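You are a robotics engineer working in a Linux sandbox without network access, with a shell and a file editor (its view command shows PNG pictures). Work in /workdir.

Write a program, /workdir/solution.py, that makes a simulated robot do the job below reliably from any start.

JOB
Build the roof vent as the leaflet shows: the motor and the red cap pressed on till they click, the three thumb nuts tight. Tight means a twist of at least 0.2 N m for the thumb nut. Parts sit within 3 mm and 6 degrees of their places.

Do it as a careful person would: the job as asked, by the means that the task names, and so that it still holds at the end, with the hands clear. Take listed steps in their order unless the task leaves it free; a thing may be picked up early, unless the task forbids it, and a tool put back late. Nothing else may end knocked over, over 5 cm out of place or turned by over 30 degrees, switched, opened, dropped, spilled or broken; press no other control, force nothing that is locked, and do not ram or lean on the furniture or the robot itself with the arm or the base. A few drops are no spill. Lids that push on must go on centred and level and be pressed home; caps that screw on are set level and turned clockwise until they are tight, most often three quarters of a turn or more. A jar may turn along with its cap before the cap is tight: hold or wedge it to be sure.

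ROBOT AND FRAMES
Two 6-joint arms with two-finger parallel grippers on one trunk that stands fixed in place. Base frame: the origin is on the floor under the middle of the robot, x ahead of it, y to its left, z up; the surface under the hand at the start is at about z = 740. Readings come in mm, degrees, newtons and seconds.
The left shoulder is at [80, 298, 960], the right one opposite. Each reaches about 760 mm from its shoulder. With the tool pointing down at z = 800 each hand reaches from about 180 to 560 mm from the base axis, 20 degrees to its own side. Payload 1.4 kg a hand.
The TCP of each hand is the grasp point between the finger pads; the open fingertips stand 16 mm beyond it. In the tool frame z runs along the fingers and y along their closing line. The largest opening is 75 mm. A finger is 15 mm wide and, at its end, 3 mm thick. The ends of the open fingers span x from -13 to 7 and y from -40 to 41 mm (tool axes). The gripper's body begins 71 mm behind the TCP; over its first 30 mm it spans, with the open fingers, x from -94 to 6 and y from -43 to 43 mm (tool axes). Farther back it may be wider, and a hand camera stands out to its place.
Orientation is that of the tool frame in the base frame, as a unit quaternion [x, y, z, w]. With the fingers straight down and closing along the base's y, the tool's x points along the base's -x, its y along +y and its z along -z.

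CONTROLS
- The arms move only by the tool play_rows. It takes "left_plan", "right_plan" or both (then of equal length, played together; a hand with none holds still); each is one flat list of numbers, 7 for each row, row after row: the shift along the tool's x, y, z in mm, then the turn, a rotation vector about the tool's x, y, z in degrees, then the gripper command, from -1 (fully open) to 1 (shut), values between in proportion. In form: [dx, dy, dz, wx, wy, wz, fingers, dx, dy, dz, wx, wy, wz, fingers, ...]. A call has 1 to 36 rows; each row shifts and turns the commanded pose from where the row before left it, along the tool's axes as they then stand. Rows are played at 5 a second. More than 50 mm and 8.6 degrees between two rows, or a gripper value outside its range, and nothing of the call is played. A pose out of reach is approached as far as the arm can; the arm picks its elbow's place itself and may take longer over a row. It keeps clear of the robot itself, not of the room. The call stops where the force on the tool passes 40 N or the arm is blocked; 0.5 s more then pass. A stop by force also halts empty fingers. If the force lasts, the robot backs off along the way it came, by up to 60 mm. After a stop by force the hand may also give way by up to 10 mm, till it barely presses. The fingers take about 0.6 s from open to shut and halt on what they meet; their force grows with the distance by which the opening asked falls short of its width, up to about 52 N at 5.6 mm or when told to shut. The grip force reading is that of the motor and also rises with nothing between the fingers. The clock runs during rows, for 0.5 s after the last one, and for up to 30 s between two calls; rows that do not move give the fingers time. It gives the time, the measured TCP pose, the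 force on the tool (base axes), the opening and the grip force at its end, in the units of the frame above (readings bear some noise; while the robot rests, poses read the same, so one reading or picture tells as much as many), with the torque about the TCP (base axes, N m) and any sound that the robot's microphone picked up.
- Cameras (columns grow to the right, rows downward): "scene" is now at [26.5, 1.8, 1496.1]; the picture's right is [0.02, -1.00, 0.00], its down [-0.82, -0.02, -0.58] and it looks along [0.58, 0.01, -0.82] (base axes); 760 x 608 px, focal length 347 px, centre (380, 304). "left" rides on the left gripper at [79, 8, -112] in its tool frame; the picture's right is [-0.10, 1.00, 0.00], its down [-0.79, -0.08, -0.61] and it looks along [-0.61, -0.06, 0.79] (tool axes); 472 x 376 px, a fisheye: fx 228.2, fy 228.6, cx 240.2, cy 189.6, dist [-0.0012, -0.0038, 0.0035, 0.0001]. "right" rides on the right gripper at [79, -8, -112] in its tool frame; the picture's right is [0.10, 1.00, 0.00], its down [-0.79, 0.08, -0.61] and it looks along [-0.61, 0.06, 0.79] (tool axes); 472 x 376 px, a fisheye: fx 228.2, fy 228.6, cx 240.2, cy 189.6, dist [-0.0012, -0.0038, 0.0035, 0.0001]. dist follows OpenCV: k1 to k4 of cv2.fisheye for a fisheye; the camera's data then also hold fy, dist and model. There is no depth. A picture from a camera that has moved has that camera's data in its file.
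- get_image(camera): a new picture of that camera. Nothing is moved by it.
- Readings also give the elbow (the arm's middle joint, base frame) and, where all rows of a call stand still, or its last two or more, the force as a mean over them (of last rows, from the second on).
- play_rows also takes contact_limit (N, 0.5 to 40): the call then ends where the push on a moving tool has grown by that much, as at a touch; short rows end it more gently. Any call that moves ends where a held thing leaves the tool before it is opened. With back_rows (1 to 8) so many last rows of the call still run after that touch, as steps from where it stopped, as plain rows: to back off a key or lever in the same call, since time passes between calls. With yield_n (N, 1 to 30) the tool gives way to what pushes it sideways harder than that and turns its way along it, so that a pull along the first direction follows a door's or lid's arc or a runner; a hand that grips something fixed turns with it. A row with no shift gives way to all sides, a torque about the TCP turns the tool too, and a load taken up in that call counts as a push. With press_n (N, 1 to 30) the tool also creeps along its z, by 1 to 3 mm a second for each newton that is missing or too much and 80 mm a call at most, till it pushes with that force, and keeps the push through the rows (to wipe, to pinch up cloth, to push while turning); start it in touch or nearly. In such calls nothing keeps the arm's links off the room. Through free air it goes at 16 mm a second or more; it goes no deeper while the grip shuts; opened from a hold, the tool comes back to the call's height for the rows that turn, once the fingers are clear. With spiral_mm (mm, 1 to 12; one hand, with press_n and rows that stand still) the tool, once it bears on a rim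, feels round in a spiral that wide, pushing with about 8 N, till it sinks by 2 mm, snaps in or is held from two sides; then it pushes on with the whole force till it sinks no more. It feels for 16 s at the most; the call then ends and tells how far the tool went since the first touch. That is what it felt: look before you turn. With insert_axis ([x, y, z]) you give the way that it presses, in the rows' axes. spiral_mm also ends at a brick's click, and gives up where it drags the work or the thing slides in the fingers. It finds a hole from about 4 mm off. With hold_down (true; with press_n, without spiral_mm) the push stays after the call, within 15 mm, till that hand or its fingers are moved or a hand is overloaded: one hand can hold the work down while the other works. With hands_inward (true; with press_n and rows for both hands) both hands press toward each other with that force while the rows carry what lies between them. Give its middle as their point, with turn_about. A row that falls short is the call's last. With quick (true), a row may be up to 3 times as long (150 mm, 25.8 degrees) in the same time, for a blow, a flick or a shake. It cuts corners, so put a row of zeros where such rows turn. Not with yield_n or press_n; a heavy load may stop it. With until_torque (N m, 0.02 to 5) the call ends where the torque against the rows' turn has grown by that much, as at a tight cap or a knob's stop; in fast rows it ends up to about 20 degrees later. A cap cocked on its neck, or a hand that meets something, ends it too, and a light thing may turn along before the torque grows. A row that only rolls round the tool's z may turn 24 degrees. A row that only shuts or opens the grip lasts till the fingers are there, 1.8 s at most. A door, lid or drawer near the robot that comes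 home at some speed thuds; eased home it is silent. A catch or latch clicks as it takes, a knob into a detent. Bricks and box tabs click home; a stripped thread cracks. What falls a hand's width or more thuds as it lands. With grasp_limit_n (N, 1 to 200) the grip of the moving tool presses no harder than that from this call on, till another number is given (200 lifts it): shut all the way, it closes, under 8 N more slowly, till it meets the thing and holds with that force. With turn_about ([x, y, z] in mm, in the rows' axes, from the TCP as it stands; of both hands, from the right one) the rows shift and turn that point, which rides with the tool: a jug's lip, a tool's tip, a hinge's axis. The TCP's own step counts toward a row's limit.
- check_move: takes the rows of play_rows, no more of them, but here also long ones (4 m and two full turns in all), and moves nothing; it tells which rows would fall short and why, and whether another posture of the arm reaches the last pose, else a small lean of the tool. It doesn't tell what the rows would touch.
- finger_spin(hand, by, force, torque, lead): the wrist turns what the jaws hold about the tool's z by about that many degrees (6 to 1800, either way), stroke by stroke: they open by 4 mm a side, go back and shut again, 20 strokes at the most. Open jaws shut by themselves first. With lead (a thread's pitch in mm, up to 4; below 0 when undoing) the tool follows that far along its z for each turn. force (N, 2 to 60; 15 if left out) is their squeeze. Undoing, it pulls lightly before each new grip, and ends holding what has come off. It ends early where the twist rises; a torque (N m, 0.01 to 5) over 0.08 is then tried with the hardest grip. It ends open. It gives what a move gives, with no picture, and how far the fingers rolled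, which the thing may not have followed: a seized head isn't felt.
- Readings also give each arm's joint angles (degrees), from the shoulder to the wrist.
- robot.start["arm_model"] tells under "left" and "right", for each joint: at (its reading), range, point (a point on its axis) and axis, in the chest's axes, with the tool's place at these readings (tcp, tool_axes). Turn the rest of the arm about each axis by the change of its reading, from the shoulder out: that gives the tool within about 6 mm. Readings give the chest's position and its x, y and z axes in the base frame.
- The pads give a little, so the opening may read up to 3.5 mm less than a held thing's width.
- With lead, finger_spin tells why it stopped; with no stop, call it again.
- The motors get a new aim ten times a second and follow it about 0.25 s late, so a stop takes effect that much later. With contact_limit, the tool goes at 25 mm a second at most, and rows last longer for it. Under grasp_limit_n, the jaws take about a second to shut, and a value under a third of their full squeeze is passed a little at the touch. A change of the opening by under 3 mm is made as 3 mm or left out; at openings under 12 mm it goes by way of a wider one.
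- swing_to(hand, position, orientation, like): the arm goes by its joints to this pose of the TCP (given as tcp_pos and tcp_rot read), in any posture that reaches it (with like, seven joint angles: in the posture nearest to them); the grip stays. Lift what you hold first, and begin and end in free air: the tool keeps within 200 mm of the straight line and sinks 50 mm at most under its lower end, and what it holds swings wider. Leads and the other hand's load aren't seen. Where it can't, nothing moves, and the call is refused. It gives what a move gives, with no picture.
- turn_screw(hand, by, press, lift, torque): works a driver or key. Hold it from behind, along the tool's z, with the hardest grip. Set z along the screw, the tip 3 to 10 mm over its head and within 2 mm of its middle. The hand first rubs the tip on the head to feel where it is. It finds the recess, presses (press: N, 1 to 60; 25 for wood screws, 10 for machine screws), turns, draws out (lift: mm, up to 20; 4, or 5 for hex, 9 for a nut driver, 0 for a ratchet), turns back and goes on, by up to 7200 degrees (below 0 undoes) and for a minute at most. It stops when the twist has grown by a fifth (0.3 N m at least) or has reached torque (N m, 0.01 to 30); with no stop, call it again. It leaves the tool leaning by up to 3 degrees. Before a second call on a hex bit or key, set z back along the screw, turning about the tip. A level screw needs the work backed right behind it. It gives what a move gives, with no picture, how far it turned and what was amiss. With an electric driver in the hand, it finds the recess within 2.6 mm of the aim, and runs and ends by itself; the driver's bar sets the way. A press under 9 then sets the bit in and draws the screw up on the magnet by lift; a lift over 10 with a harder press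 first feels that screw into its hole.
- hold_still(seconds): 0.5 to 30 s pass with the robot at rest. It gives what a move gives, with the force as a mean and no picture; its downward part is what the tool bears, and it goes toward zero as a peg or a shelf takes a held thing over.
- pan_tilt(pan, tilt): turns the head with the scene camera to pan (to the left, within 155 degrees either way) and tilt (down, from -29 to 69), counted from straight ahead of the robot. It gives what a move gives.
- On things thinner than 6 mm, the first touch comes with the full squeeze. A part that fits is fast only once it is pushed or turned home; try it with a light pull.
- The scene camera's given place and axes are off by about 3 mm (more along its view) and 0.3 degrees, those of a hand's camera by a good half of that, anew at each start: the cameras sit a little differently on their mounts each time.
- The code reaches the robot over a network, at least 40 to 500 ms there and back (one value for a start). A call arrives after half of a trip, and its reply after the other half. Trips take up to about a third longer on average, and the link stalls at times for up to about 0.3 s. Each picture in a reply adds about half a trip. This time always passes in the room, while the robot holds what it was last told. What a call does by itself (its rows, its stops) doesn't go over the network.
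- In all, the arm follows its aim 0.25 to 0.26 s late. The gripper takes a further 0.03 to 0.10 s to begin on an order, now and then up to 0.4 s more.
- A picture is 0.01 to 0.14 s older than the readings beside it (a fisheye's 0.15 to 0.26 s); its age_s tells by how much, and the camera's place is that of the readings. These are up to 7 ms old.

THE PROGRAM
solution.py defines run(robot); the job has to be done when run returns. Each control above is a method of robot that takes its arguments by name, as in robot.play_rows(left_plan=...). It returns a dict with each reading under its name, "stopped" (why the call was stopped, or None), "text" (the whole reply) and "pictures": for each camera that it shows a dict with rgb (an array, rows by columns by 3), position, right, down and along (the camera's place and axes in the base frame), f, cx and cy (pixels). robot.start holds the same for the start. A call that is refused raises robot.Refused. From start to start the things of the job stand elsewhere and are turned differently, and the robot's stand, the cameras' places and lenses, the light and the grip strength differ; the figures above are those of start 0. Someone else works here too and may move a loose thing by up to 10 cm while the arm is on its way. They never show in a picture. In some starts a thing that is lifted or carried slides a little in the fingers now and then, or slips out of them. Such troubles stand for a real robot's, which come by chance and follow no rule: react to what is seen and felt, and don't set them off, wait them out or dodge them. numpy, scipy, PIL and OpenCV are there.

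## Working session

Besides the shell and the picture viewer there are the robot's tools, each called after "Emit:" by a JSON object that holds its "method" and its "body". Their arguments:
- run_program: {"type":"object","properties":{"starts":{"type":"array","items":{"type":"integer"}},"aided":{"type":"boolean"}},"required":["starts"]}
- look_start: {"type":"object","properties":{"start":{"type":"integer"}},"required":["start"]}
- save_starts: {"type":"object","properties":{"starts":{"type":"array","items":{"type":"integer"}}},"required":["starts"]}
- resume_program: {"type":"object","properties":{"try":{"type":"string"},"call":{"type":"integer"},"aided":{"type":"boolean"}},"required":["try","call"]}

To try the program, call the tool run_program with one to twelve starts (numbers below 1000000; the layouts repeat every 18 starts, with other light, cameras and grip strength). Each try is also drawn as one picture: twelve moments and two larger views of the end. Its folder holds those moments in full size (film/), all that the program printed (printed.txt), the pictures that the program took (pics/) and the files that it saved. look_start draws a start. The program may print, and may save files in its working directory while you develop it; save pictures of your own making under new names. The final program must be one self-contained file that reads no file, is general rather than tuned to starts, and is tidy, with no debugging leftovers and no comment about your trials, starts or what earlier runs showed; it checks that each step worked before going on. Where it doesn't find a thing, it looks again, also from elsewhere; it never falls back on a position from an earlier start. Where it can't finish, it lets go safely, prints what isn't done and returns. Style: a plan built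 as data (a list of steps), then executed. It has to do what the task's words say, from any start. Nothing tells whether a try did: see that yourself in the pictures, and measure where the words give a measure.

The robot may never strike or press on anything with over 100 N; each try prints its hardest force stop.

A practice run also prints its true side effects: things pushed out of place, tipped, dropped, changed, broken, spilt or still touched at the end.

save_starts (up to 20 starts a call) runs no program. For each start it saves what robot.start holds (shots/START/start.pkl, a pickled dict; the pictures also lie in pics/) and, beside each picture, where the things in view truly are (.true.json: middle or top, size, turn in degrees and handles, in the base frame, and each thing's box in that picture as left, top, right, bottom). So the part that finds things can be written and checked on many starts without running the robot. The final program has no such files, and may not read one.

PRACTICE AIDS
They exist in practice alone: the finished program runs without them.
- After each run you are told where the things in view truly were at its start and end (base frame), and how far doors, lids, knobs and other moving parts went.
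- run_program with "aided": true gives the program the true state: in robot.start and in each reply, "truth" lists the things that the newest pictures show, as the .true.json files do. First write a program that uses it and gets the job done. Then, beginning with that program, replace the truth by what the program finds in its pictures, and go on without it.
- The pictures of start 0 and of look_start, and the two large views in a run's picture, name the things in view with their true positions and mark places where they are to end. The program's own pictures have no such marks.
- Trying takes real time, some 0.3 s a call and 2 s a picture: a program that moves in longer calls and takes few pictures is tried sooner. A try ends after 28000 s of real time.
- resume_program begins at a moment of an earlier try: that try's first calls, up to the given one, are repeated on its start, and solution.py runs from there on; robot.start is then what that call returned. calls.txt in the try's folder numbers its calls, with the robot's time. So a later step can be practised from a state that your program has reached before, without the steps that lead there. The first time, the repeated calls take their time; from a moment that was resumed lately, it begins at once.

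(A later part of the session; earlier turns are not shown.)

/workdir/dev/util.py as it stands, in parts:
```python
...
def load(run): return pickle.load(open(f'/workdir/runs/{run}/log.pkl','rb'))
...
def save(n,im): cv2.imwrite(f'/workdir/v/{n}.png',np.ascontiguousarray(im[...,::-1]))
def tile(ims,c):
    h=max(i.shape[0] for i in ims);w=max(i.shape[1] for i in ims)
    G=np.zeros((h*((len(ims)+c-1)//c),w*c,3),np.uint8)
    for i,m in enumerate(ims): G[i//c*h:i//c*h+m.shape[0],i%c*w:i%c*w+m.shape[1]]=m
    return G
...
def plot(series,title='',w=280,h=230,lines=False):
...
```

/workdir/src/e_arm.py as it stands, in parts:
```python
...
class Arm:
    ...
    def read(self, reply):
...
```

```bash
cd /workdir && cat src/f_bench.py src/g_skills.py
```

```text
# ---------------------------------------------------------------- what is known of the bench

LOOSE = (4, 4, 0, 0, 0, 3)
CRUISE = TABLE + 150


class Bench:
    """The things on the table and the two arms: finds, measures and gets about."""

    def __init__(self, robot):
        self.robot = robot
        self.left, self.right = self.arms = Arm(robot, 'left'), Arm(robot, 'right')
        self.vent, self.board = Node(VENT.shape, kind=VENT), Node(BOARD.shape, kind=BOARD)
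        self.parts = {name: Node(kind.shape, at, parent=self.board, kind=kind) for name, (kind, at) in ON_BOARD.items()}
        self.parts |= {name: Node(kind.shape, kind=kind) for name, kind in ON_TABLE.items()}
        self.head, self.head_error = Node(), Node()
        self.head_error.parent = self.head

    def things(self):
        return [self.vent, self.board, *self.parts.values()]

    def scene(self):
        return self.things() + [node for arm in self.arms for node in (arm.hand, *arm.fingers)]

    def riders(self, thing):
        return [other for other in self.things() if other.rides_on(thing)]

    def other(self, arm):
        return self.right if arm is self.left else self.left

    # ---- getting about

    def clearance(self, p, R, gap, ignore=()):
        """How far a hand at this pose keeps from the table and from the things."""
        X = hand_points(gap) @ R.T + p
        near = [thing for thing in self.things() if thing not in ignore and norm((thing.pose()[0] - p)[:2]) < thing.kind.radius + 220]
        return min([X[:, 2].min() - TABLE] + [thing.shape.distance(thing.local(X)) for thing in near])

    def aloft(self, arm, p, R):
        """Joint angles for a pose raised till the hand and its load pass over everything; it leans more if it must."""
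        load = [] if arm.held is None else [arm.held.shape.vertices @ arm.held.R.T + arm.held.p]
        X = np.vstack([hand_points(75), *load])
        for extra in range(0, 40, 3):
            turned = R @ rot([0, -extra, 0])
            q = arm.solve(np.r_[p[:2], max(p[2], CRUISE - (X @ turned[2]).min())], turned)
            if arm.chain.room(q) > 3:
                return q
        raise Trouble(f'the {arm.name} arm cannot reach there')

    def travel(self, arm, p, R, opening=None):
        """Takes a hand up, across and down to a pose."""
        goal = arm.solve(p, R)
        if arm.chain.room(goal) < 0:
            raise Trouble(f'the {arm.name} arm cannot reach there')
        if norm((p - arm.hand.p)[:2]) < 25 and norm(rotvec(R @ arm.hand.R.T)) < 12:
            return arm.go(p, R, 25, opening=opening)
        up, over = self.aloft(arm, *arm.hand.pose()), self.aloft(arm, p, R)
        return arm.move(arm.line(*arm.pose(up)) + [over] + arm.line(p, R, arm.pose(over)), opening=opening)

    def park(self, arm):
        self.travel(arm, np.array([240, 450 * arm.side, 1000]), leaning(20 * arm.side, 0))

    # ---- finding things with the head camera

    def overview(self, pan=5, tilt=52):
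        self.robot.pan_tilt(pan=pan, tilt=tilt)
        picture = self.robot.get_image(camera='scene')['pictures']['scene']
        self.head.put(picture['position'], axes_of(picture))
        return View(picture, self.head_error)

    def rank(self, view, thing, starts, reach, step, blur):
        """Tries the thing round each start (place, yaw); gives the best (score, place, yaw) of each, best first."""
        bodies, shifts, hits = self.riders(thing) or [thing], grid((reach, step), (reach, step), 0, 0, 0, 0), []
        fixed = [] if thing is self.vent else [self.vent]
        for p, yaw in starts:
            thing.p, thing.R = p, rot_z(yaw)
            scores = sweep(view, bodies, bodies, p, shifts, blur, 2 * blur)
            for other in fixed:
                scores[abs(other.local(p + shifts[:, :3])[:, :2]).max(1) < 110] = -1
            hits.append((scores.max(), p + shifts[scores.argmax(), :3], yaw))
        return sorted(hits, key=lambda hit: -hit[0])

    def locate(self, view, thing, centres):
        """Sets the thing to its likeliest place within 80 mm of the centres, and tells how well that is borne out.

        The board looks much like the table, so it is found by way of a nut that stands on it.
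        """
        period = thing.kind.period or 1
        if thing is self.board:
            spots = [nut.p * [1, 1, 0] for nut in self.riders(thing) if nut.kind is NUT]
            seeds = self.rank(view, Node(NUT.shape), [(c + BOARD.height * UP, 0) for c in centres], 80, 5, 1.5)[:2]
            starts = [(p - BOARD.height * UP - rot_z(yaw) @ spot, yaw) for _, p, _ in seeds for spot in spots for yaw in range(0, 360, 8)]
        else:
            yaws = (-16, 0, 16) if period < 60 and thing.kind.period else (0,)
            seeds = self.rank(view, thing, itertools.product(centres, yaws), 80, 8, 2.5)[:3]
            starts = [(p, yaw) for _, p, _ in seeds for yaw in np.arange(-(period // 2), period / 2, 4)]
        best = self.rank(view, thing, starts, 8, 2.5, 1.5)[:3]
        score, thing.p, yaw = self.rank(view, thing, [(p, yaw + turn) for _, p, yaw in best for turn in (-4, -2, 0, 2, 4)], 6, 1.5, 1)[0]
        thing.R = rot_z(yaw)
        Fit([view], self.riders(thing), self.riders(thing), {thing: LOOSE}, (2, 1.5))
        return score

    def survey(self):
        """Finds everything on the table, and how the head camera sits."""
        view, things = self.overview(), [thing for thing in self.things() if thing.parent is None]
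        for thing in things:
            score = self.locate(view, thing, grid((160, 160), (480, 160), 0) + [590, 0, TABLE])
            print(thing.kind.name, round(score, 2))
        Fit([view], self.things(), self.things(), dict.fromkeys(things, LOOSE) | {self.head_error: (3, 3, 5, .3, .3, .3)}, (2, 1.5, 1.5))

    # ---- measuring with the hand cameras

    def measure(self, views, free=None, reaches=(6, 4, 2.5, 1.5, 1.5)):
        """Fits the hands that took these views, and the free things, to them."""
        arms = [arm for arm in self.arms if any(view.node is arm.camera for view in views)]
        free = {thing: LOOSE for thing in self.things() if thing.parent is None and thing is not self.vent} | (free or {})
        origins = {arm.hand: arm.pose(arm.q) for arm in arms}
        fit = Fit(views, self.things(), self.scene(), free | {arm.hand: arm.doubt() for arm in arms}, reaches, origins)
        for arm in arms:
            arm.learn(fit.spread[arm.hand])
        return fit

    def calibrate(self, arm):
        """Learns where the camera sits on the hand, and where the hand truly is, from views of the vent."""
        views = []
        for az, lean, back, height in ((-30, 35, 70, 190), (-60, 50, 110, 165), (-5, 45, 60, 165)):
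            az *= arm.side
            self.travel(arm, self.vent.p - back * flat(az) + height * UP, leaning(az, lean))
            views.append(arm.picture())
            if len(views) == 1:
                Fit(views, arm.fingers, [arm.hand, *arm.fingers], {arm.camera: (2, 2, 2, .15, .15, .15)}, (8, 6, 4, 3, 2, 1.5))
                for blur, reach, step in ((3.5, 8, 1), (2, 1.5, .5)):
                    eye, axes = arm.camera.pose()
                    guesses = grid(0, 0, 0, (reach, step), (reach, step), (min(reach, 6), 2 * step))
                    guesses[:, 3:] = guesses[:, 3:] @ axes.T
                    turn = rot(-guesses[sweep(views[0], self.things(), self.scene(), eye, guesses, blur, 9).argmax(), 3:])
                    arm.hand.put(eye + turn @ (arm.hand.p - eye), turn @ arm.hand.R)
            fit = self.measure(views[-1:], reaches=(8, 6, 4, 3, 2, 1.5, 1.5))
            if fit.share[self.vent] < .5:
                raise Trouble(f'the {arm.name} camera does not find the vent')


# ---------------------------------------------------------------- handling the parts

IN_HAND = (2.5, .8, 2.5, 1.5, 4, 1.5)


@dataclass
class Grip:
    """How a hand stands to an upright part: its heading and lean, and to which side the part's axis lies."""
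    az: float
    lean: float
    side: int = 1

    def pose(self, kind, foot):
        offset = kind.grip * UP - kind.ahead * flat(self.az) - self.side * kind.aside * flat(self.az + 90)
        return foot + offset, leaning(self.az, self.lean)


def upright(axis):
    """The least turn that sets this axis upright."""
    return rot(unit(np.cross(axis, UP)) * np.degrees(np.arccos(np.clip(axis[2], -1, 1))))


class Fitter(Bench):
    """Picks parts up and brings them to their seats."""

    def merit(self, arm, part, foot, grip, rise, gap):
        """How well a grip suits a part whose foot is at this place, and up to rise above it."""
        p, R = grip.pose(part.kind, foot)
        qs = [arm.solve(p + height * UP, R) for height in (0, rise)]
        room = min(map(arm.chain.room, qs))
        if room < 3:
            return -99
        clear = self.clearance(p, R, gap, [part])
        return min(room, 12) + 3 * min(clear, 4) + .5 * min(clear, 14) - .06 * abs(qs[0][4] - 90)

    def choose_grips(self, arm, part, seat, rise):
        """The grips at the part's place and at its seat, which share one lean."""
        kind, options = part.kind, []
        for lean, side in itertools.product(range(20, 70, 5), (1, -1) if kind.aside else (1,)):
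            ends = []
            for foot, height, gap in ((part.pose()[0], 40, kind.width + 22), (seat, rise, kind.width + 12)):
                natural = heading(foot - arm.chain.points[0])
                grips = [Grip(natural + turn, lean, side) for turn in range(-48, 49, 12)]
                ends.append([(self.merit(arm, part, foot, grip, height, gap), grip) for grip in grips])
            if kind is DOME:
                turn = heading(self.vent.R[:, 0]) - heading(part.pose()[1][:, 0])
                natural = heading(seat - arm.chain.points[0])
                pairs = [(a, (self.merit(arm, part, seat, grip, rise, kind.width + 12), grip)) for a in ends[0]
                         for grip in [Grip(natural + wrap(a[1].az + turn - natural, 120), lean)]]
            else:
                pairs = [[max(end, key=lambda option: option[0]) for end in ends]]
            options += [(min(a[0], b[0]) + .3 * max(a[0], b[0]) - .12 * abs(lean - 35), a[1], b[1]) for a, b in pairs]
        score, at_place, at_seat = max(options, key=lambda option: option[0])
        if score < -20:
            raise Trouble(f'no grip reaches both the {kind.name} and its seat')
        return at_place, at_seat

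    def pick(self, arm, part, grip):
        kind = part.kind
        free = {part: (.7, .7, .3, .5, .5, 0)} if part.parent is self.board else {}
        p, R = grip.pose(kind, part.pose()[0])
        self.travel(arm, p + 40 * UP - 12 * flat(grip.az), R, 75)
        self.measure([arm.picture()], free, (9, 6, 4, 2.5, 1.5, 1.5))
        p, R = grip.pose(kind, part.pose()[0])
        arm.go(p + 3 * UP, R, opening=kind.width + 26)
        self.measure([arm.picture()], free)
        arm.trim(*grip.pose(kind, part.pose()[0]), tolerance=1.5)
        arm.jaws(0, kind.squeeze, 7)
        if not kind.width - 4.5 < arm.gap < kind.width + 2.5:
            raise Trouble(f'the jaws missed the {kind.name}')
        part.attach(arm.hand)
        arm.held = part
        arm.go(arm.hand.p + 25 * UP, arm.hand.R, 8)

    def watch(self, arm, target, az, distance=130):
        """Brings the other hand's camera to look at a spot from the side of a hand with this heading."""
        watcher, options = self.other(arm), []
        for turn, lean in itertools.product(range(50, 115, 8), (45, 55)):
            way = flat(az + turn * arm.side)
            p, R = target - distance * way + 95 * UP, leaning(az + turn * arm.side, lean)
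            offsets = [(stud - target) * [1, 1, 0] for stud in self.vent.world(STUDS)]
            open_view = min([28] + [abs(np.cross(way, d)[2]) for d in offsets if d @ way < -20])
            options.append((min(watcher.room(p, R), 10) - .1 * abs(turn - 90) + .3 * open_view, p, R))
        self.travel(watcher, *max(options, key=lambda option: option[0])[1:], 75)

    def bringing(self, arm, foot, spin=0):
        """The hand's pose that has the held part upright with its foot at this place, turned by spin."""
        p, R = arm.held.pose()
        turn = rot_z(spin) @ upright(R[:, 2])
        return foot + turn @ (arm.hand.p - p), turn @ arm.hand.R

    def sight(self, arm):
        """Measures the held part against the vent with both hands' cameras."""
        return self.measure([arm.picture(), self.other(arm).picture()], {arm.held: IN_HAND})

    def align(self, arm, foot, yaw=None, tolerance=1.2):
        """Sets the held part upright with its foot at this place, looking again after each correction."""
        part = arm.held
        for _ in range(4):
            spin = 0 if yaw is None else wrap(yaw - heading(part.pose()[1][:, 0]), part.kind.period)
            p, R = self.bringing(arm, foot, spin)
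            if norm(p - arm.hand.p) > 12:
                arm.go(p + 3 * UP, R)
            arm.trim(p, R, part.pose()[0], tolerance, (1, 1, .4, .6, .6, .2 if yaw is None else 1.3))
            before = part.pose()[0]
            self.sight(arm)
            if norm((part.pose()[0] - before)[:2]) < tolerance and norm((part.pose()[0] - foot)[:2]) < 1.5 * tolerance:
                break

    def press(self, arm, force, spiral=None):
        """Pushes straight down, feeling round for the hole if a spiral is given."""
        options = {} if spiral is None else {'spiral_mm': spiral}
        return arm.play([arm.q] * 3, press_n=force, insert_axis=(-UP @ arm.hand.R).tolist(), **options)

    def release(self, arm, parent, rise=35):
        part, arm.held = arm.held, None
        part.attach(parent)
        arm.jaws(part.kind.width + 16)
        arm.go(arm.hand.p + rise * UP, arm.hand.R, 10)
```

```bash
cd /workdir && cat dev/hook.py dev/steps.py dev/mk.sh dev/lg.sh dev/x1.py dev/x3.py dev/sh.py dev/util.py dev/rf.py dev/draw.py; ls runs
```

```text
import pickle,time,os,traceback
np.set_printoptions(precision=2,suppress=True,linewidth=170)
_dbg=open('debug.txt','w');_S={'n':0,'m':0,'t':0,'B':None}
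def dbg(*a): print(f"[{_S['n']}]",*a,file=_dbg,flush=True)
class Spy:
    def __init__(s,r): s.r=r;s.start=r.start;s.Refused=r.Refused;s.log=[]
    def __getattr__(s,name):
        def f(**k):
            try: r=getattr(s.r,name)(**k)
            except s.Refused as e: dbg('REFUSED',name,e);raise
            _S['n']+=1;_S['t']=r.get('t',_S['t']);s.last=r
            s.log.append((_S['n'],name,k,{a:b for a,b in r.items() if a not in('pictures','text')}))
            ex=[l for l in r['text'].split('\n') if not l.startswith(('t:','left','right','chest','head'))] if name!='get_image' else []
            if r['stopped'] or ex: dbg('!!',r['stopped'],ex)
            return r
        return f
def nodes_of(B): return B.scene()+[a.camera for a in B.arms]+[B.head,B.head_error]
def state(B):
    N=nodes_of(B);ix=lambda n:None if n is None else N.index(n)
    return dict(n=_S['n'],nodes=[(n.p,n.R,ix(n.parent)) for n in N],arms=[{k:(ix(v) if k=='held' else v) for k,v in a.__dict__.items() if k not in('robot','chain','hand','fingers','camera')} for a in B.arms],
      extra={k:v for k,v in B.__dict__.items() if isinstance(v,(int,float,str,np.ndarray,set))})
def setstate(B,S):
    N=nodes_of(B)
    for n,(p,R,k) in zip(N,S['nodes']): n.p,n.R,n.parent=p,R,None if k is None else N[k]
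    for a,d in zip(B.arms,S['arms']):
        a.__dict__.update(d);a.held=None if d['held'] is None else N[d['held']]
    B.__dict__.update(S['extra'])
def snap(B,name,**more):
    pickle.dump({**state(B),'more':more},open(f'snap_{name}.pkl','wb'));dbg('SNAP',name,'t',_S['t'])
def restore(cls,robot,run,name):
    S=pickle.load(open(f'/workdir/runs/{run}/snap_{name}.pkl','rb'))
    real=robot.start;robot.start=pickle.load(open('/workdir/shots/0/start.pkl','rb'));B=cls(robot);robot.start=real
    setstate(B,S);_S['n']=S['n'];_S['B']=B;return B,S['more']
def nm(B,n): return next((k for k,v in B.parts.items() if v is n),n.kind.name if n.kind else '?')
def wrap_(cls,name):
    def d(f):
        o=getattr(cls,name);setattr(cls,name,lambda s,*a,**k:f(o,s,*a,**k))
    return d
@wrap_(Bench,'measure')
def _(o,B,views,free=None,*a,**k):
    b4=[(x.hand.p.copy(),x.hand.R) for x in B.arms];f4={n:(n.p.copy(),n.R) for n in (free or {})};st=state(B)
    f=o(B,views,free,*a,**k);_S['m']+=1
    dbg(f"M{_S['m']}",*[f"{x.name[0]}{(x.hand.p-p).round(1)}{rotvec(x.hand.R@R.T).round(1)}" for x,(p,R) in zip(B.arms,b4) if any(v.node is x.camera for v in views)],
        *[f"{nm(B,n)}{(n.p-p).round(1)}{rotvec(n.R@R.T).round(1)} {f.share.get(n,0):.2f}/{f.count.get(n,0)}" for n,(p,R) in f4.items()],f'vent {f.share[B.vent]:.2f}/{f.count[B.vent]}')
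    cv2.imwrite(f"m{_S['m']:03d}.jpg",np.hstack([overlay(v,B.things(),B.scene())[200:,110:830] for v in views])[...,::-1],[1,88])
    N=nodes_of(B);pickle.dump(dict(before=st,after=state(B),views=[(N.index(v.node),v.image.clip(0,255).astype(np.uint8),v.f,v.centre,v.dist) for v in views],free={N.index(n):s for n,s in (free or {}).items()}),open(f"m{_S['m']:03d}.pkl",'wb'))
    return f
@wrap_(Arm,'move')
def _(o,A,w,*a,**k):
    q0=A.q;r=o(A,w,*a,**k);dbg('move',A.name[0],'to',A.pose(w[-1])[0].round(0),'err',(A.hand.p-A.pose(w[-1])[0]).round(1),'dq',(w[-1]-q0).round(0),'eq',(A.q-w[-1]).round(1),'F',A.force.round(0),'gap',A.gap);return r
@wrap_(Arm,'pulse')
def _(o,A,c,*a,**k):
    q0=A.q;r=o(A,c,*a,**k);dbg('  pulse',c.round(2),(A.q-q0).round(2));return r
@wrap_(Arm,'trim')
def _(o,A,p,R,at=None,*a,**k):
    l=A.hand.local(A.hand.p if at is None else at);n=_S['n'];r=o(A,p,R,at,*a,**k);dbg('trim',r,_S['n']-n,(A.hand.world(l)-p-R@l).round(1),rotvec(A.hand.R@R.T).round(1));return r
@wrap_(Arm,'jaws')
def _(o,A,*a,**k):
    r=o(A,*a,**k);dbg('jaws',a,'gap',A.gap,'grip',r[A.name+'_grip_force'],'F',A.force.round(0));return r
@wrap_(Fitter,'choose_grips')
def _(o,B,*a,**k):
    r=o(B,*a,**k);dbg('grips',[(round(g.az),g.lean,g.side) for g in r]);return r
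def guarded(f):
    def run(robot):
        R=Spy(robot);t=time.time()
        try: f(R)
        except Exception: dbg(traceback.format_exc());print(traceback.format_exc()[-400:])
        dbg('END robot t',_S['t'],'real',round(time.time()-t),'cpu',round(time.process_time()));pickle.dump(R.log,open('calls.pkl','wb'))
    return run
def JT(A,at=None):
    J=A.chain.jacobian(A.q,None if at is None else A.chain.fk(A.q)[0]+at-A.hand.p);return np.vstack([J[:3]*(57.3/1000),J[3:]]).T
def show(B,A,t,m=None):
    m=m or A.held
    dbg(t,*(('foot',B.vent.local(m.pose()[0]).round(1),'ax',m.pose()[1][:2,2]) if m else ('tcp',B.vent.local(A.hand.p).round(1))),'F',A.force,'T',A.torque,'tau',JT(A)@np.r_[A.force,A.torque],'lag',(A.chain.ik(*A.aim)-A.q).round(1))
MOUTH={'motor':((0,0),32,14,22),'wheel':((0,0),97.5,60.4,8),'cap':((0,0),97.5,85,22),'screen':((0,0),65.2,54.6,8),'dome':((0,0),STUD_TOP-21,83,8),**{f'sleeve {k}':(STUDS[k][:2],STUD_TOP,54.6,8) for k in range(3)}}
def over(B,A,name):
    m=B.parts[name];xy,zm,zs,f=MOUTH[name];seat,mouth=B.vent.world([*xy,zs]),B.vent.world([*xy,zm])
    g0,g1=B.choose_grips(A,m,seat,zm-zs+15)
    B.pick(A,m,g0)
    B.watch(A,mouth+10*UP,g1.az,130+(m.kind.radius if m.kind.radius>55 else 0)*.7)
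    B.travel(A,*B.bringing(A,mouth+(35 if name=='motor' else 14)*UP,g1.az-g0.az))
    B.sight(A);show(B,A,'first')
    B.align(A,mouth+4*UP,heading(B.vent.R[:,0]) if name=='dome' else None);show(B,A,'aligned');snap(B,name.replace(' ','')+'_over')
def down(B,A,name):
    m=B.parts[name];xy,zm,zs,f=MOUTH[name]
    for i in range(2):
        r=B.press(A,f,4);show(B,A,'spiral')
        if B.vent.local(m.pose()[0])[2]<zs+3: break
    B.sight(A);show(B,A,'seen')
    B.release(A,B.vent)
    m.p,m.R=np.array([*xy,m.p[2]]),upright(m.R[:,2])@m.R
    B.measure([A.picture(),B.other(A).picture()],{m:(1,1,5,2,2,3)});dbg('placed',name,m.p,m.R[:2,2]);snap(B,name.replace(' ',''))
#!/bin/bash
cd /workdir; cat src/*.py dev/draw.py dev/hook.py dev/steps.py $1 > solution.py; python -c "exec(open('/workdir/solution.py').read())" && rm -f debug.txt
#!/bin/bash
# lg.sh [run] : the log without pulses
r=${1:-$(ls /workdir/runs | tail -1)}; grep -v '  pulse' /workdir/runs/$r/debug.txt | sed -E "s/; the commanded pose is now the measured one//g; s/, 'stopped in row[^]]*//; s/ +/ /g; s/\[ /[/g; s/ \]/]/g; s/\. / /g; s/\.\]/]/g"
@guarded
def run(robot):
    B=Fitter(robot);L,R=B.arms
    for a in B.arms: B.park(a)
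    B.survey()
    B.calibrate(R);B.park(R);B.calibrate(L);snap(B,'cal')
    m=B.parts['motor'];seat=B.vent.world([0,0,8])
    g0,g1=B.choose_grips(L,m,seat,40)
    B.pick(L,m,g0);snap(B,'picked')
    mouth=B.vent.world([0,0,HOLDER_TOP])
    B.watch(L,mouth+30*UP,g1.az)
    B.travel(L,*B.bringing(L,mouth+25*UP,g1.az-g0.az))
    B.sight(L)
    L.go(*B.bringing(L,mouth+6*UP))
    for i in range(2):
        L.trim(*B.bringing(L,mouth+3*UP),m.pose()[0],.8)
        B.sight(L);dbg('off',B.vent.local(m.pose()[0]),m.pose()[1][:,2])
    snap(B,'over')
@guarded
def run(robot):
    B=Fitter(robot);L,R=B.arms;rng=np.random.default_rng(int(abs(L.q[1]*1000)));P=[];M=[]
    B.park(R)
    for A,p,az,lean in ((L,[450,280,880],0,35),(L,[580,0,900],-28,38),(L,[650,0,900],-25,55),(R,[540,-200,900],10,35)):
        if A is R: B.park(L)
        p=np.array(p,float);Rm=leaning(az,lean);B.travel(A,p,Rm);q0=A.solve(p,Rm)
        for i in range(22):
            q=A.q;sg=np.where(abs(q0-q)>.8,np.sign(q0-q),rng.choice([-1,1],6))*(rng.random(6)<.6)
            kick=sg*(np.array([.8,2.3,1.5,1.9,1.5,1.2])+rng.random(6)*[.8,2,1.4,1.8,1.3,1.2])
            A.play([q+kick,q+.25*sg],quick=True);P.append((A.name,q,kick,A.q-q))
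        for i in range(8):
            d=rng.normal(size=3)*[8,8,0]+[0,0,(30,-30,15,-15)[i%4]];q=A.q;w=A.line(A.hand.p+d,Rm);ld=A.lead=np.array([.4,1.6,1.45,1.5,1.0,1.0])
            A.move(w,(15,8)[i//4]);M.append((A.name,q,w[-1],A.q,ld))
    pickle.dump((P,M),open('fr.pkl','wb'))
import sys,cv2,numpy as np
sys.path.insert(0,'/workdir/dev');from util import *
run=sys.argv[1];k=float(sys.argv[2]);ims=[]
for i in sys.argv[3:]:
    im=cv2.imread(f'/workdir/runs/{run}/m{int(i):03d}.jpg')[...,::-1]
    for j in range(0,im.shape[1],720): ims.append(cv2.putText(up(im[:,j:j+720],k),i,(5,25),0,.8,(255,255,0),2))
save('a',tile(ims,int(1950//(720*k))))
import pickle,cv2,numpy as np,glob,sys
def load(run): return pickle.load(open(f'/workdir/runs/{run}/log.pkl','rb'))
def pics(log,cam=None):
    out=[];last=log[0][2]
    for n,k,r in log[1:]:
        if r is None: continue
        if 'left_tcp_pos' in r: last=r
        if n=='get_image' and (cam is None or k['camera']==cam):
            p=dict(r['pictures'][k['camera']]);p['cam']=k['camera'];p['read']=last;p['truth']=r.get('truth');out.append(p)
    return out
def save(n,im): cv2.imwrite(f'/workdir/v/{n}.png',np.ascontiguousarray(im[...,::-1]))
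def tile(ims,c):
    h=max(i.shape[0] for i in ims);w=max(i.shape[1] for i in ims)
    G=np.zeros((h*((len(ims)+c-1)//c),w*c,3),np.uint8)
    for i,m in enumerate(ims): G[i//c*h:i//c*h+m.shape[0],i%c*w:i%c*w+m.shape[1]]=m
    return G
def up(im,f): return cv2.resize(np.ascontiguousarray(im),None,fx=f,fy=f,interpolation=cv2.INTER_CUBIC)
def plot(series,title='',w=280,h=230,lines=False):
    im=np.full((h,w,3),255,np.uint8);cols=[(220,0,0),(0,0,220),(0,150,0),(230,140,0),(150,0,150),(0,150,150),(0,0,0)]
    S=[(np.asarray(x,float),np.asarray(y,float)) for x,y in series if len(x)]
    x0,x1=min(x.min() for x,y in S),max(x.max() for x,y in S)+1e-9;y0,y1=min(y.min() for x,y in S),max(y.max() for x,y in S)+1e-9
    f=lambda x,y:(int(8+(x-x0)/(x1-x0)*(w-16)),int(h-18-(y-y0)/(y1-y0)*(h-36)))
    cv2.line(im,f(x0,0),f(x1,0),(190,190,190));cv2.line(im,f(0,y0),f(0,y1),(190,190,190))
    for (x,y),c in zip(S,cols*3):
        P=[f(a,b) for a,b in zip(x,y)]
        for p in P: cv2.circle(im,p,2,c,-1)
        if lines: cv2.polylines(im,[np.array(P)],False,c)
    cv2.putText(im,f'{title} y[{y0:.2f},{y1:.2f}]',(4,12),0,.42,(0,0,0));cv2.putText(im,f'x[{x0:.2f},{x1:.2f}]',(4,h-4),0,.42,(0,0,0));cv2.rectangle(im,(0,0),(w-1,h-1),(0,0,0))
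    return im
exec(open('/workdir/dev/lib.py').read())
h=open('/workdir/dev/hook.py').read();exec(h[h.index('def nodes_of'):h.index('def snap')]);_S={'n':0}
class Stub:
    start=pickle.load(open('/workdir/shots/0/start.pkl','rb'))
def reload(run,i,which='before'):
    D=pickle.load(open(f'/workdir/runs/{run}/m{i:03d}.pkl','rb'));B=Fitter(Stub);setstate(B,D[which]);N=nodes_of(B);V=[]
    for k,im,f,c,d in D['views']:
        v=View(dict(rgb=im,f=1,cx=0,cy=0),N[k]);v.f,v.centre,v.dist=f,c,d;V.append(v)
    return B,V,{N[k]:s for k,s in D['free'].items()}
def crop(v,B,X,w=50,k=6,bodies=None):
    im=overlay(v,bodies or B.things(),B.scene(),k);u=(np.array(v.image.shape[1::-1])-1-v.pixels(X)) if v.dist is not None else v.pixels(X);u=(u*k).astype(int);W=w*k
    return np.pad(im,((W,W),(W,W),(0,0)))[u[1]:u[1]+2*W,u[0]:u[0]+2*W]
def overlay(view,bodies,scene,k=2):
    im=cv2.resize(np.clip(view.image,0,255).astype(np.uint8),None,fx=k,fy=k,interpolation=cv2.INTER_CUBIC)
    for b in bodies:
        sm=view.samples(b,scene,4)
        for u in view.pixels(b.world(b.shape.points(sm)[0])): cv2.circle(im,tuple(np.round(((u+.5)*k-.5)*16).astype(int)),12,(0,255,0),-1,cv2.LINE_AA,4)
    return np.ascontiguousarray(im[::-1,::-1]) if view.dist is not None else im
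002_start0
003_start13
004_start0
004_start1
004_start2
004_start3
004_start4
004_start5
004_start6
004_start7
004_start8
005_start0
006_start3
007_start3
008_start0
009_start0
010_start0
011_start0
012_start0
012_start1
012_start2
012_start4
```

View /workdir/start0/pics/000_scene.png

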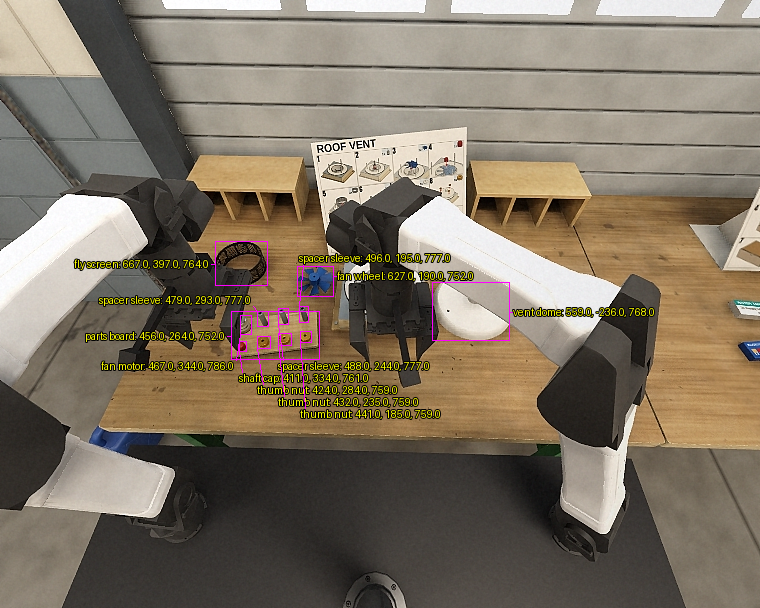

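```bash
cd /workdir && cat dev/lib.py && cat > dev/fr4.py <<'E'
exec(open('/workdir/dev/lib.py').read())
np.set_printoptions(precision=2,suppress=True,linewidth=170)
ims=[]
D={s:pickle.load(open(f'runs/012_start{s}/fr.pkl','rb')) for s in (0,1,2,4)}
for k in range(4):
    for j in range(6):
        S=[]
        for s in D:
            P=D[s][0][22*k:22*k+22]
            S.append(([p[2][j] for p in P],[p[3][j] for p in P]))
        ims.append(plot(S,f'pose{k} J{j+1}',320,240))
    print(k,D[0][0][22*k][1])
save('a',tile(ims,6))
E
python dev/fr4.py
```

```text
import sys,glob,time;sys.path.insert(0,'/workdir/dev')
from util import *
for f in sorted(glob.glob('/workdir/src/*.py')): exec(compile(open(f).read(),f,'exec'))
np.set_printoptions(precision=2,suppress=True,linewidth=170)
exec(open('/workdir/dev/draw.py').read())
0 [  3.5   10.3  122.09  13.78  91.7    2.89]
1 [30.06 53.89 48.07 39.66 91.12  2.1 ]
2 [27.49 56.29 55.01 14.21 91.9   1.41]
3 [11.87 28.37 91.52 25.12 91.01  1.3 ]
```

View /workdir/v/a.png

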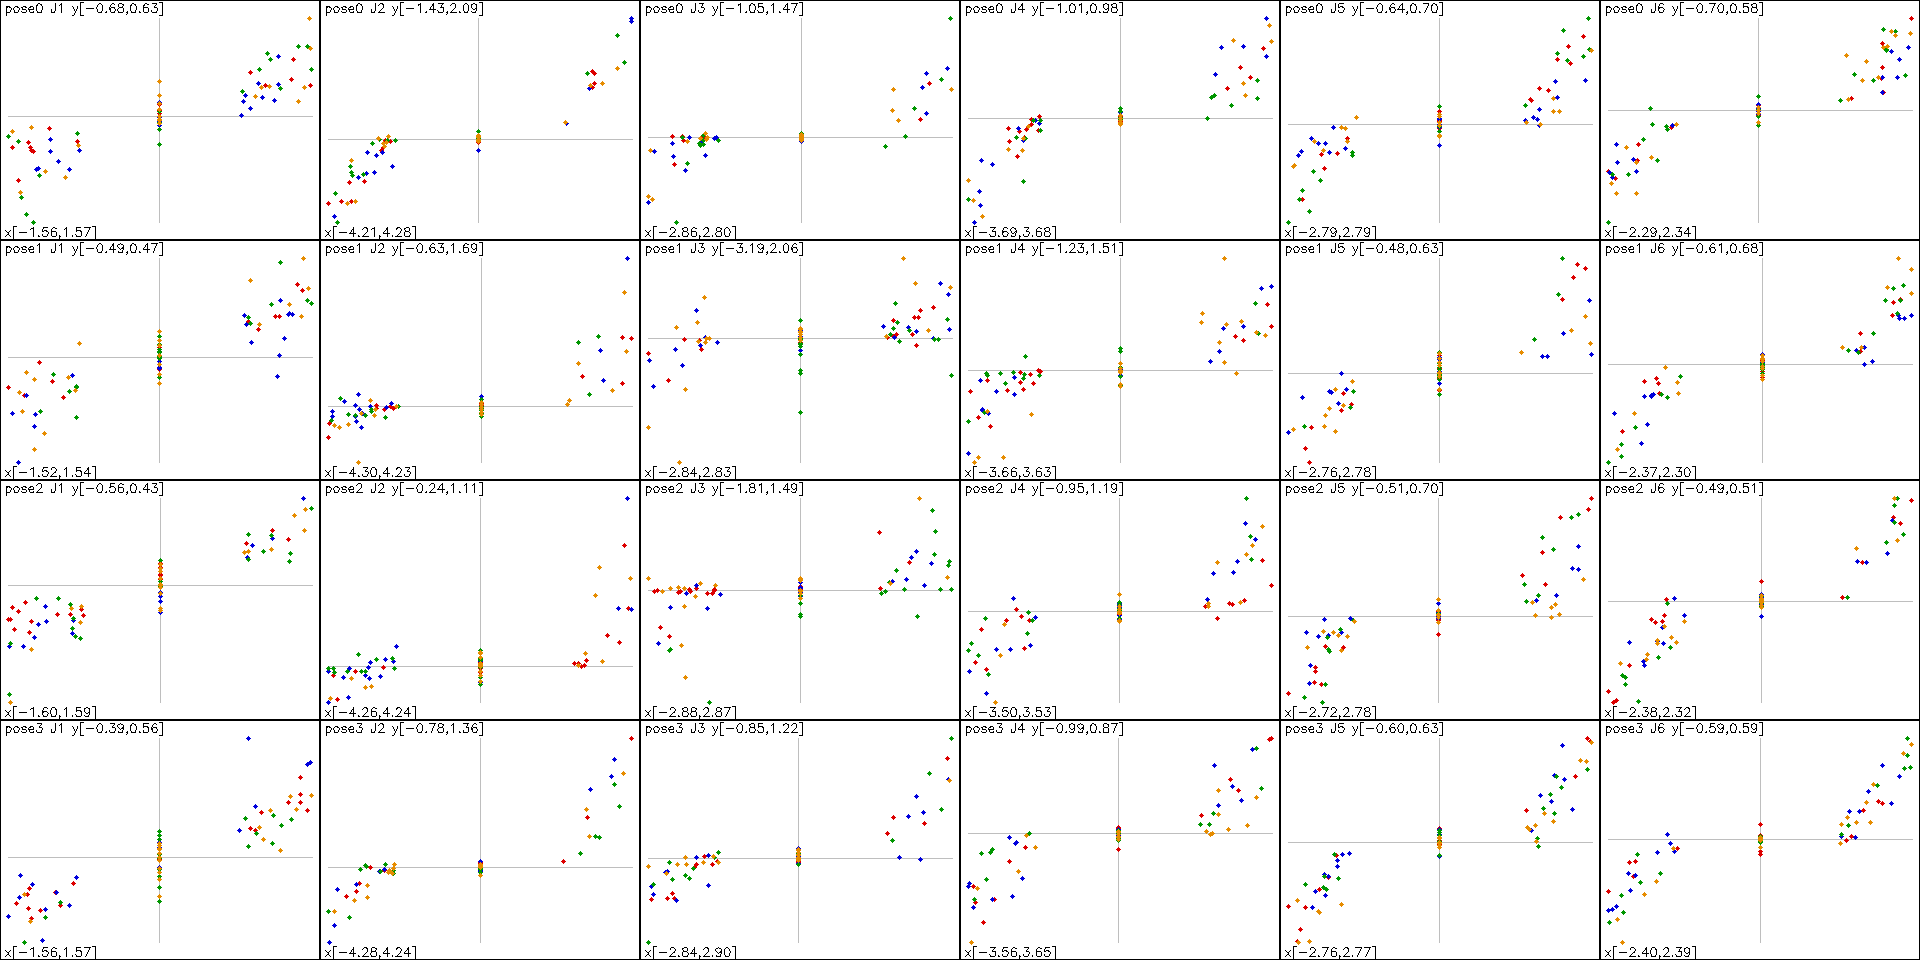

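```bash
cd /workdir && cat dev/e2.py dev/e3.py dev/e4.py dev/fr3.py | cut -c1-220; cat > dev/fr5.py <<'E'
exec(open('/workdir/dev/lib.py').read())
D={s:pickle.load(open(f'runs/012_start{s}/fr.pkl','rb')) for s in (0,1,2,4)}
for k in range(4):
  for s in (0,2):
    print('pose',k,'start',s)
    for a,q,t,e,ld in D[s][1][8*k:8*k+8]:
        w=np.sign(t-q)*(abs(t-q)>.25)
        print((t-q).round(1),(t+ld*w-e).round(2))
E
python dev/fr5.py
```

```text
def run(robot):
    rb=Log(robot);L,R=Arm(rb,'left'),Arm(rb,'right')
    R.jgo([260,-400,1000],tool(-10,0));L.jgo([230,470,1000],tool(30,0))
    rb.pan_tilt(pan=5,tilt=52)
    rb.get_image(camera='scene')
    # leaflet
    R.jgo([600,-100,1020],tool(15,70))
    R.jgo([750,-70,1020],tool(10,85));R.pic()
    R.jgo([735,10,1020],tool(15,85));R.pic()
    R.jgo([690,-40,960],tool(15,60));R.pic()
    for p,a,l in [([570,-10,920],30,40),([620,-20,920],0,55),([600,10,910],60,55),([560,0,880],15,40),([590,-30,960],25,45)]:
        R.jgo(p,tool(a,l));R.pic()
    R.jgo([500,-200,920],tool(0,25))
    for p,a,l in [([530,-236,860],0,20),([560,-236,830],0,40),([545,-236,830],-40,45)]:
        R.jgo(p,tool(a,l));R.pic()
    R.jgo([500,-236,920],tool(0,25))
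    R.jgo([330,-160,900],tool(70,45))
    L.jgo([400,60,900],tool(0,45));R.pic();L.pic()
    L.jgo([400,60,900],tool(0,45),g=1);R.pic();L.pic()
    L.jgo([400,60,900],tool(0,0),g=0);R.pic();L.pic()
    R.jgo([260,-400,1000],tool(-10,0))
    L.jgo([450,100,950],tool(-20,30),g=-1)
    for p,a,l in [([570,10,920],-30,40),([620,20,920],0,55),([600,-10,910],-60,55),([560,0,880],-15,40),([590,30,960],-25,45)]:
        L.jgo(p,tool(a,l));L.pic()
    L.jgo([560,190,900],tool(-10,35))
    for p,a,l in [([627,190,835],-10,35),([650,190,830],-10,45),([667,397,850],10,45),([500,320,880],0,30),([480,340,860],10,40),([450,310,850],10,10),([425,300,800],10,40)]:
        L.jgo(p,tool(a,l));L.pic()
    rb.save()
def run(robot):
    rb=Log(robot);L,R=Arm(rb,'left'),Arm(rb,'right')
    R.jgo([260,-400,1000],tool(-10,0))
    L.jgo([450,100,950],tool(-20,30))
    L.jgo([545,20,895],tool(-20,36));L.pic()
    q0=L.K.ik(L.cp,L.cR);amp=np.array([1.2,2.6,-2.6,2.6,2.2,2.2])
    seq=list(np.arange(1,9)/8)+list(np.arange(7,-9,-1)/8)+list(np.arange(-7,1)/8)
    for i,a in enumerate(seq):
        L.play([L.K.fk(q0+amp*a)])
        if i%2: L.pic()
    rb.hold_still(seconds=5);L.pic()
    # dither
    for rep in range(4):
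        q1=q0+np.array([1,.5,-.5,1,1,1])*(rep%2*2-1)
        L.play([L.K.fk(q1+amp*a) for a in (1,1,-.85,-.85,.7,.7,-.55,-.55,.4,.4,-.25,-.25,.1,0)]);L.pic()
    L.jgo([450,100,950],tool(-20,30))
    R.jgo([420,-100,950],tool(65,40))
    L.jgo([470,70,880],tool(-25,45));R.pic();L.pic()
    L.jgo([470,70,880],tool(-25,45),g=1);R.pic();L.pic()
    L.jgo([470,70,880],tool(-25,45),g=0);R.pic();L.pic()
    L.jgo([540,40,880],tool(-25,50),g=-1);R.pic();L.pic()
    L.jgo([450,30,870],tool(-70,30),g=-1);R.pic();L.pic()
    rb.save()
def run(robot):
    rb=Log(robot);L,R=Arm(rb,'left'),Arm(rb,'right')
    R.jgo([260,-400,1000],tool(-10,0))
    L.jgo([450,100,950],tool(-20,30))
    L.jgo([545,20,910],tool(-20,42))
    amp=np.array([.7,2,-1.7,2,1.3,1.2])
    L.play([L.K.fk(L.q)])
    for shape in ([1,0],[-.4,1,-.4,0]):
        for sg in (1,-1):
            for a in (1,1.1,1.2,1.3,1.4,1.5,1.6,1.7,1.8,1.9,2,2.1):
                q=L.q.copy();p=L.p.copy()
                if len(shape)>2: a*=1.1
                try: L.play([L.K.fk(q+amp*a*sg*s) for s in shape],quick=True)
                except Exception as e: print(e);break
                print(shape,round(a*sg,2),L.q-q,L.p-p)
    # repeated approach from above
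    q1=L.K.ik(np.array([545,20,895.]),tool(-20,42));back=np.array([1.5,-4.5,4,4,3,3])
    for i in range(8):
        d=np.array([.1,.1,-.1,.1,.1,.1])*max(0,i-2)
        L.play([L.K.fk(q1+d+back*s) for s in (.5,1,1,1,.75,.5,.25,0,0)])
        print(i,L.q-q1-d,L.p-L.cp)
    rb.save()
exec(open('/workdir/dev/all.py').read())
log=load('006_start3');K=Kin('left');L=[];W=[];Q=[]
for i,(n,k,r) in enumerate(log):
    if n=='note' and k[0]=='cmd' and k[1]=='left':
        r=log[i-1][2];qc=K.ik(k[2],k[3]);q=np.delete(r['left_joint angles'],2);L.append(qc-q);W.append(np.r_[r['left_contact_force'],r['left_torque']]);Q.append(q)
L,W=np.array(L)[1:38],np.array(W)[1:38];J=K.fk(Q[5],True)[2].copy();J[:3]*=180/np.pi/1000
T=W@J
A=np.c_[L,np.ones(len(L))];B=np.linalg.lstsq(A,T,rcond=None)[0];print(B.T);print((T-A@B).std(0),T.std(0))
for j in range(6): print(j,np.polyfit(L[:,j],T[:,j],1),np.corrcoef(L[:,j],T[:,j])[0,1])
pose 0 start 0
[-2.1 -4.6 -1.8  5.2 -2.5 -2.2] [-0.69 -1.54 -1.56  1.61 -1.1  -1.04]
[-2.3  2.2  5.1 -7.2 -1.3 -1.7] [-0.67  1.33  1.14 -1.92 -0.99 -1.02]
[ 1.9 -3.5  0.5  2.   1.2  1.7] [ 0.68 -1.44  1.03  1.44  1.24  1.06]
[-0.9  2.2  1.6 -4.2 -0.4 -0.9] [-0.64  1.1   1.27 -1.98 -1.06 -1.06]
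[-0.3 -5.4 -1.5  5.7 -0.1 -0.1] [-0.7  -1.73 -1.17  1.49 -0.13 -0.15]
[ 2.2  2.8  4.8 -7.4  1.3  1.9] [ 0.38  1.34  0.82 -1.79  0.78  1.01]
[ 0.9 -1.  -2.4  2.2  0.3  0.8] [ 0.49 -1.65 -1.24  1.53  0.91  0.98]
[-1.1  1.4  2.4 -3.6 -0.8 -1. ] [-0.66  1.19  1.17 -2.05 -0.98 -1.07]
pose 0 start 2
[ 1.3  1.1 -8.8  7.7  0.8  0.6] [ 0.55  1.29 -1.26  1.6   0.91  0.83]
[ 0.2  2.4  4.5 -6.9 -0.1 -0.1] [ 0.14  1.27  0.94 -1.76 -0.03 -0.16]
[ 2.9 -0.8 -2.4  2.2  1.5  2.1] [ 0.54 -2.03 -0.86  1.43  1.08  0.8 ]
[-0.4  4.5 -2.1 -2.3 -0.2 -0.6] [-0.5   1.58 -1.5  -1.43 -0.12 -1.15]
[ 0.  -3.4 -3.1  6.4 -0.  -0. ] [-0.13 -1.66 -1.48  1.73 -0.05 -0.01]
[-0.7  4.   2.1 -6.  -0.4 -0.5] [-0.74  1.27  1.03 -1.62 -1.19 -0.79]
[ 1.3 -0.6 -2.6  2.4  0.7  1.5] [ 0.52 -2.01 -1.02  1.35  0.93  0.9 ]
[-1.7  1.4  2.  -3.6 -1.1 -1.6] [-0.71  1.19  1.28 -1.9  -1.29 -1.08]
pose 1 start 0
[-0.7 -3.8  1.   1.  -0.4 -0.7] [-0.71 -2.6   0.99  0.92 -0.99 -1.09]
[  0.2  -4.6  16.1 -13.5   0.3   0.3] [-0.03 -3.02  1.95 -2.36  1.03  0.94]
[ 0.9 -2.7  2.1 -1.2  0.6  0.6] [ 0.42 -2.52  1.31 -1.61  0.92  0.94]
[-0.6 -2.6  8.8 -7.3 -0.5 -0.6] [-0.74 -2.23  1.39 -1.33 -1.19 -0.89]
[ 1.  -0.7 -5.6  5.8  0.6  1.1] [ 0.4  -2.37 -1.57  1.75  0.69  0.85]
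[ 1.9  1.8  4.2 -6.6  0.9  1.3] [ 0.5   1.63  1.48 -2.19  0.83  0.87]
[-0.6 -4.1  4.  -0.6 -0.6 -0.7] [-0.63 -2.21  1.1  -1.44 -1.06 -0.99]
[ 1.4  2.   0.4 -3.3  1.   1.3] [ 0.46  1.63  1.1  -2.07  1.05  1.04]
pose 1 start 2
[  0.4   5.7 -18.9  15.6  -0.1   1.2] [ 0.39  0.39 -1.98  0.98 -0.12  0.84]
[ -0.4  -7.5  22.3 -17.   -0.3  -0.4] [-0.49 -2.74  1.25 -2.02 -0.93 -0.81]
[-1.1  0.8 -4.1  1.4 -0.6 -0.6] [-0.58  1.5  -0.43  1.09 -1.22 -0.96]
[-0.3 -1.3  5.5 -3.8 -0.3 -0.1] [-0.57 -2.8   0.83 -1.69 -1.15 -0.06]
[-0.9 -0.5 -5.   3.5 -0.6 -0.6] [-0.56 -1.8  -0.42  1.38 -0.96 -0.88]
[-0.1  5.5 -3.9 -0.8  0.1  0.2] [-0.09  1.78 -1.25 -0.11  0.1   0.19]
[  0.8   3.9 -11.8   9.7   0.6   0.9] [ 0.45  1.88 -1.19  1.85  0.65  0.79]
[ 0.2 -6.6 15.7 -8.3 -0.2 -0.1] [ 0.2  -2.51  0.67 -1.31 -0.24 -0.07]
pose 2 start 0
[-0.5 -0.2 -5.9  5.3 -1.2 -0.1] [-0.64 -0.24 -1.44  1.62 -1.15 -0.09]
[-0.1  4.1 -0.9 -3.3 -0.1 -0. ] [-0.19  2.29 -0.96 -1.49 -0.07 -0.04]
[-0.2 -1.5 -1.3  4.  -0.  -0. ] [-0.17 -2.63 -1.6   1.85 -0.05 -0.02]
[-0.2 -2.7  9.1 -7.2 -0.1 -0. ] [-0.22 -2.75  1.15 -1.63 -0.1  -0.06]
[ 1.3  0.1 -6.   4.3  1.1  0.8] [ 0.35 -0.04 -1.    1.36  0.83  0.69]
[ 0.1 -1.6  9.7 -7.8 -0.1 -0.2] [ 0.04 -2.89  1.39 -1.88 -0.   -0.26]
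[-0.6 -3.3  4.  -2.4 -0.5 -0.6] [-0.7  -2.57  1.51 -1.8  -1.07 -0.9 ]
[ 0.   2.7 -0.7 -3.1  0.2  0.3] [-0.11  1.67 -0.96 -2.22  0.16  0.79]
pose 2 start 2
[-2.9 -4.1  1.2  2.2 -3.  -1.7] [-0.49 -2.73  1.55  1.22 -1.07 -0.83]
[-0.3  3.3  1.6 -6.2 -0.3  0. ] [-0.6   1.78  1.39 -2.07 -1.08  0.02]
[-0.3 -1.2 -0.9  1.6 -0.1 -0. ] [-0.64 -2.73  0.28  1.06 -0.14 -0.  ]
[ 1.3 -3.9 10.6 -6.6  1.1  0.9] [ 0.54 -2.93  1.52 -1.42  0.98  0.94]
[ 1.6 -1.  -4.3  4.2  1.1  0.8] [ 0.53 -2.37 -0.85  1.5   0.76  0.76]
[ 1.1  0.1  6.9 -7.2  0.5  0.3] [ 0.6  -0.17  1.07 -1.65  0.96  0.84]
[-0.3  0.1 -3.2  2.4 -0.5 -0.5] [-0.5   0.18  0.04  0.91 -1.18 -1.17]
[-0.3  1.5 -0.1 -0.3 -0.3 -0.3] [-0.59  1.47 -0.25 -1.62 -1.03 -0.8 ]
pose 3 start 0
[ 0.6 -2.8 -2.2  3.5  1.2  1.2] [ 0.39 -2.45 -0.57  0.8   0.85  1.01]
[-1.7 -0.1  7.6 -8.2 -1.1 -1.4] [-0.65 -0.28  1.23 -1.61 -1.31 -1.08]
[ 0.1  0.8 -4.5  3.1 -0.1  0.2] [-0.03  1.4  -1.29  1.55 -0.12  0.11]
[ 0.2  0.3  3.2 -3.4 -0.   0.3] [ 0.04  1.39  1.05 -1.45  0.01  0.98]
[-0.6 -0.9 -5.6  5.9 -0.3 -0.5] [-0.62 -2.15 -1.37  1.57 -1.16 -1.1 ]
[-0.3  1.7  4.7 -6.8 -0.2 -0.1] [-0.56  1.43  1.1  -1.59 -0.19 -0.15]
[-1.5 -0.9 -2.   2.3 -0.9 -1.2] [-0.59 -2.17 -1.24  1.3  -1.34 -1.11]
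[-0.3  2.   0.6 -3.2 -0.4 -0.2] [-0.57  1.37  1.1  -1.73 -1.29 -0.17]
pose 3 start 2
[-1.6 -6.3  3.6 -0.6 -1.6 -1.8] [-0.53 -1.89  1.04 -1.61 -1.13 -1.03]
[-0.   5.5 -0.7 -5.6 -0.1  0. ] [-0.07  1.71 -1.58 -1.78 -0.08  0.05]
[-0.5  0.2 -3.8  3.3 -0.3 -0.3] [-0.5   0.09 -1.51  1.77 -0.81 -0.93]
[ 0.2  1.4  1.2 -2.4  0.4  0.3] [-0.02  1.67  1.07 -2.07  1.04  0.92]
[ 1.8 -0.3 -6.4  5.8  1.1  1.4] [ 0.38 -1.88 -0.86  1.26  0.74  0.82]
[-0.5  1.4  4.9 -6.2 -0.6 -0.6] [-0.5   1.55  0.87 -1.78 -1.17 -1.19]
[-1.1 -1.7 -0.6  1.4 -0.8 -1. ] [-0.51 -2.22 -1.13  1.53 -1.   -1.03]
[-0.2  0.7  2.6 -3.6 -0.1 -0.1] [-0.17  1.41  1.15 -2.14 -0.06 -0.15]
```

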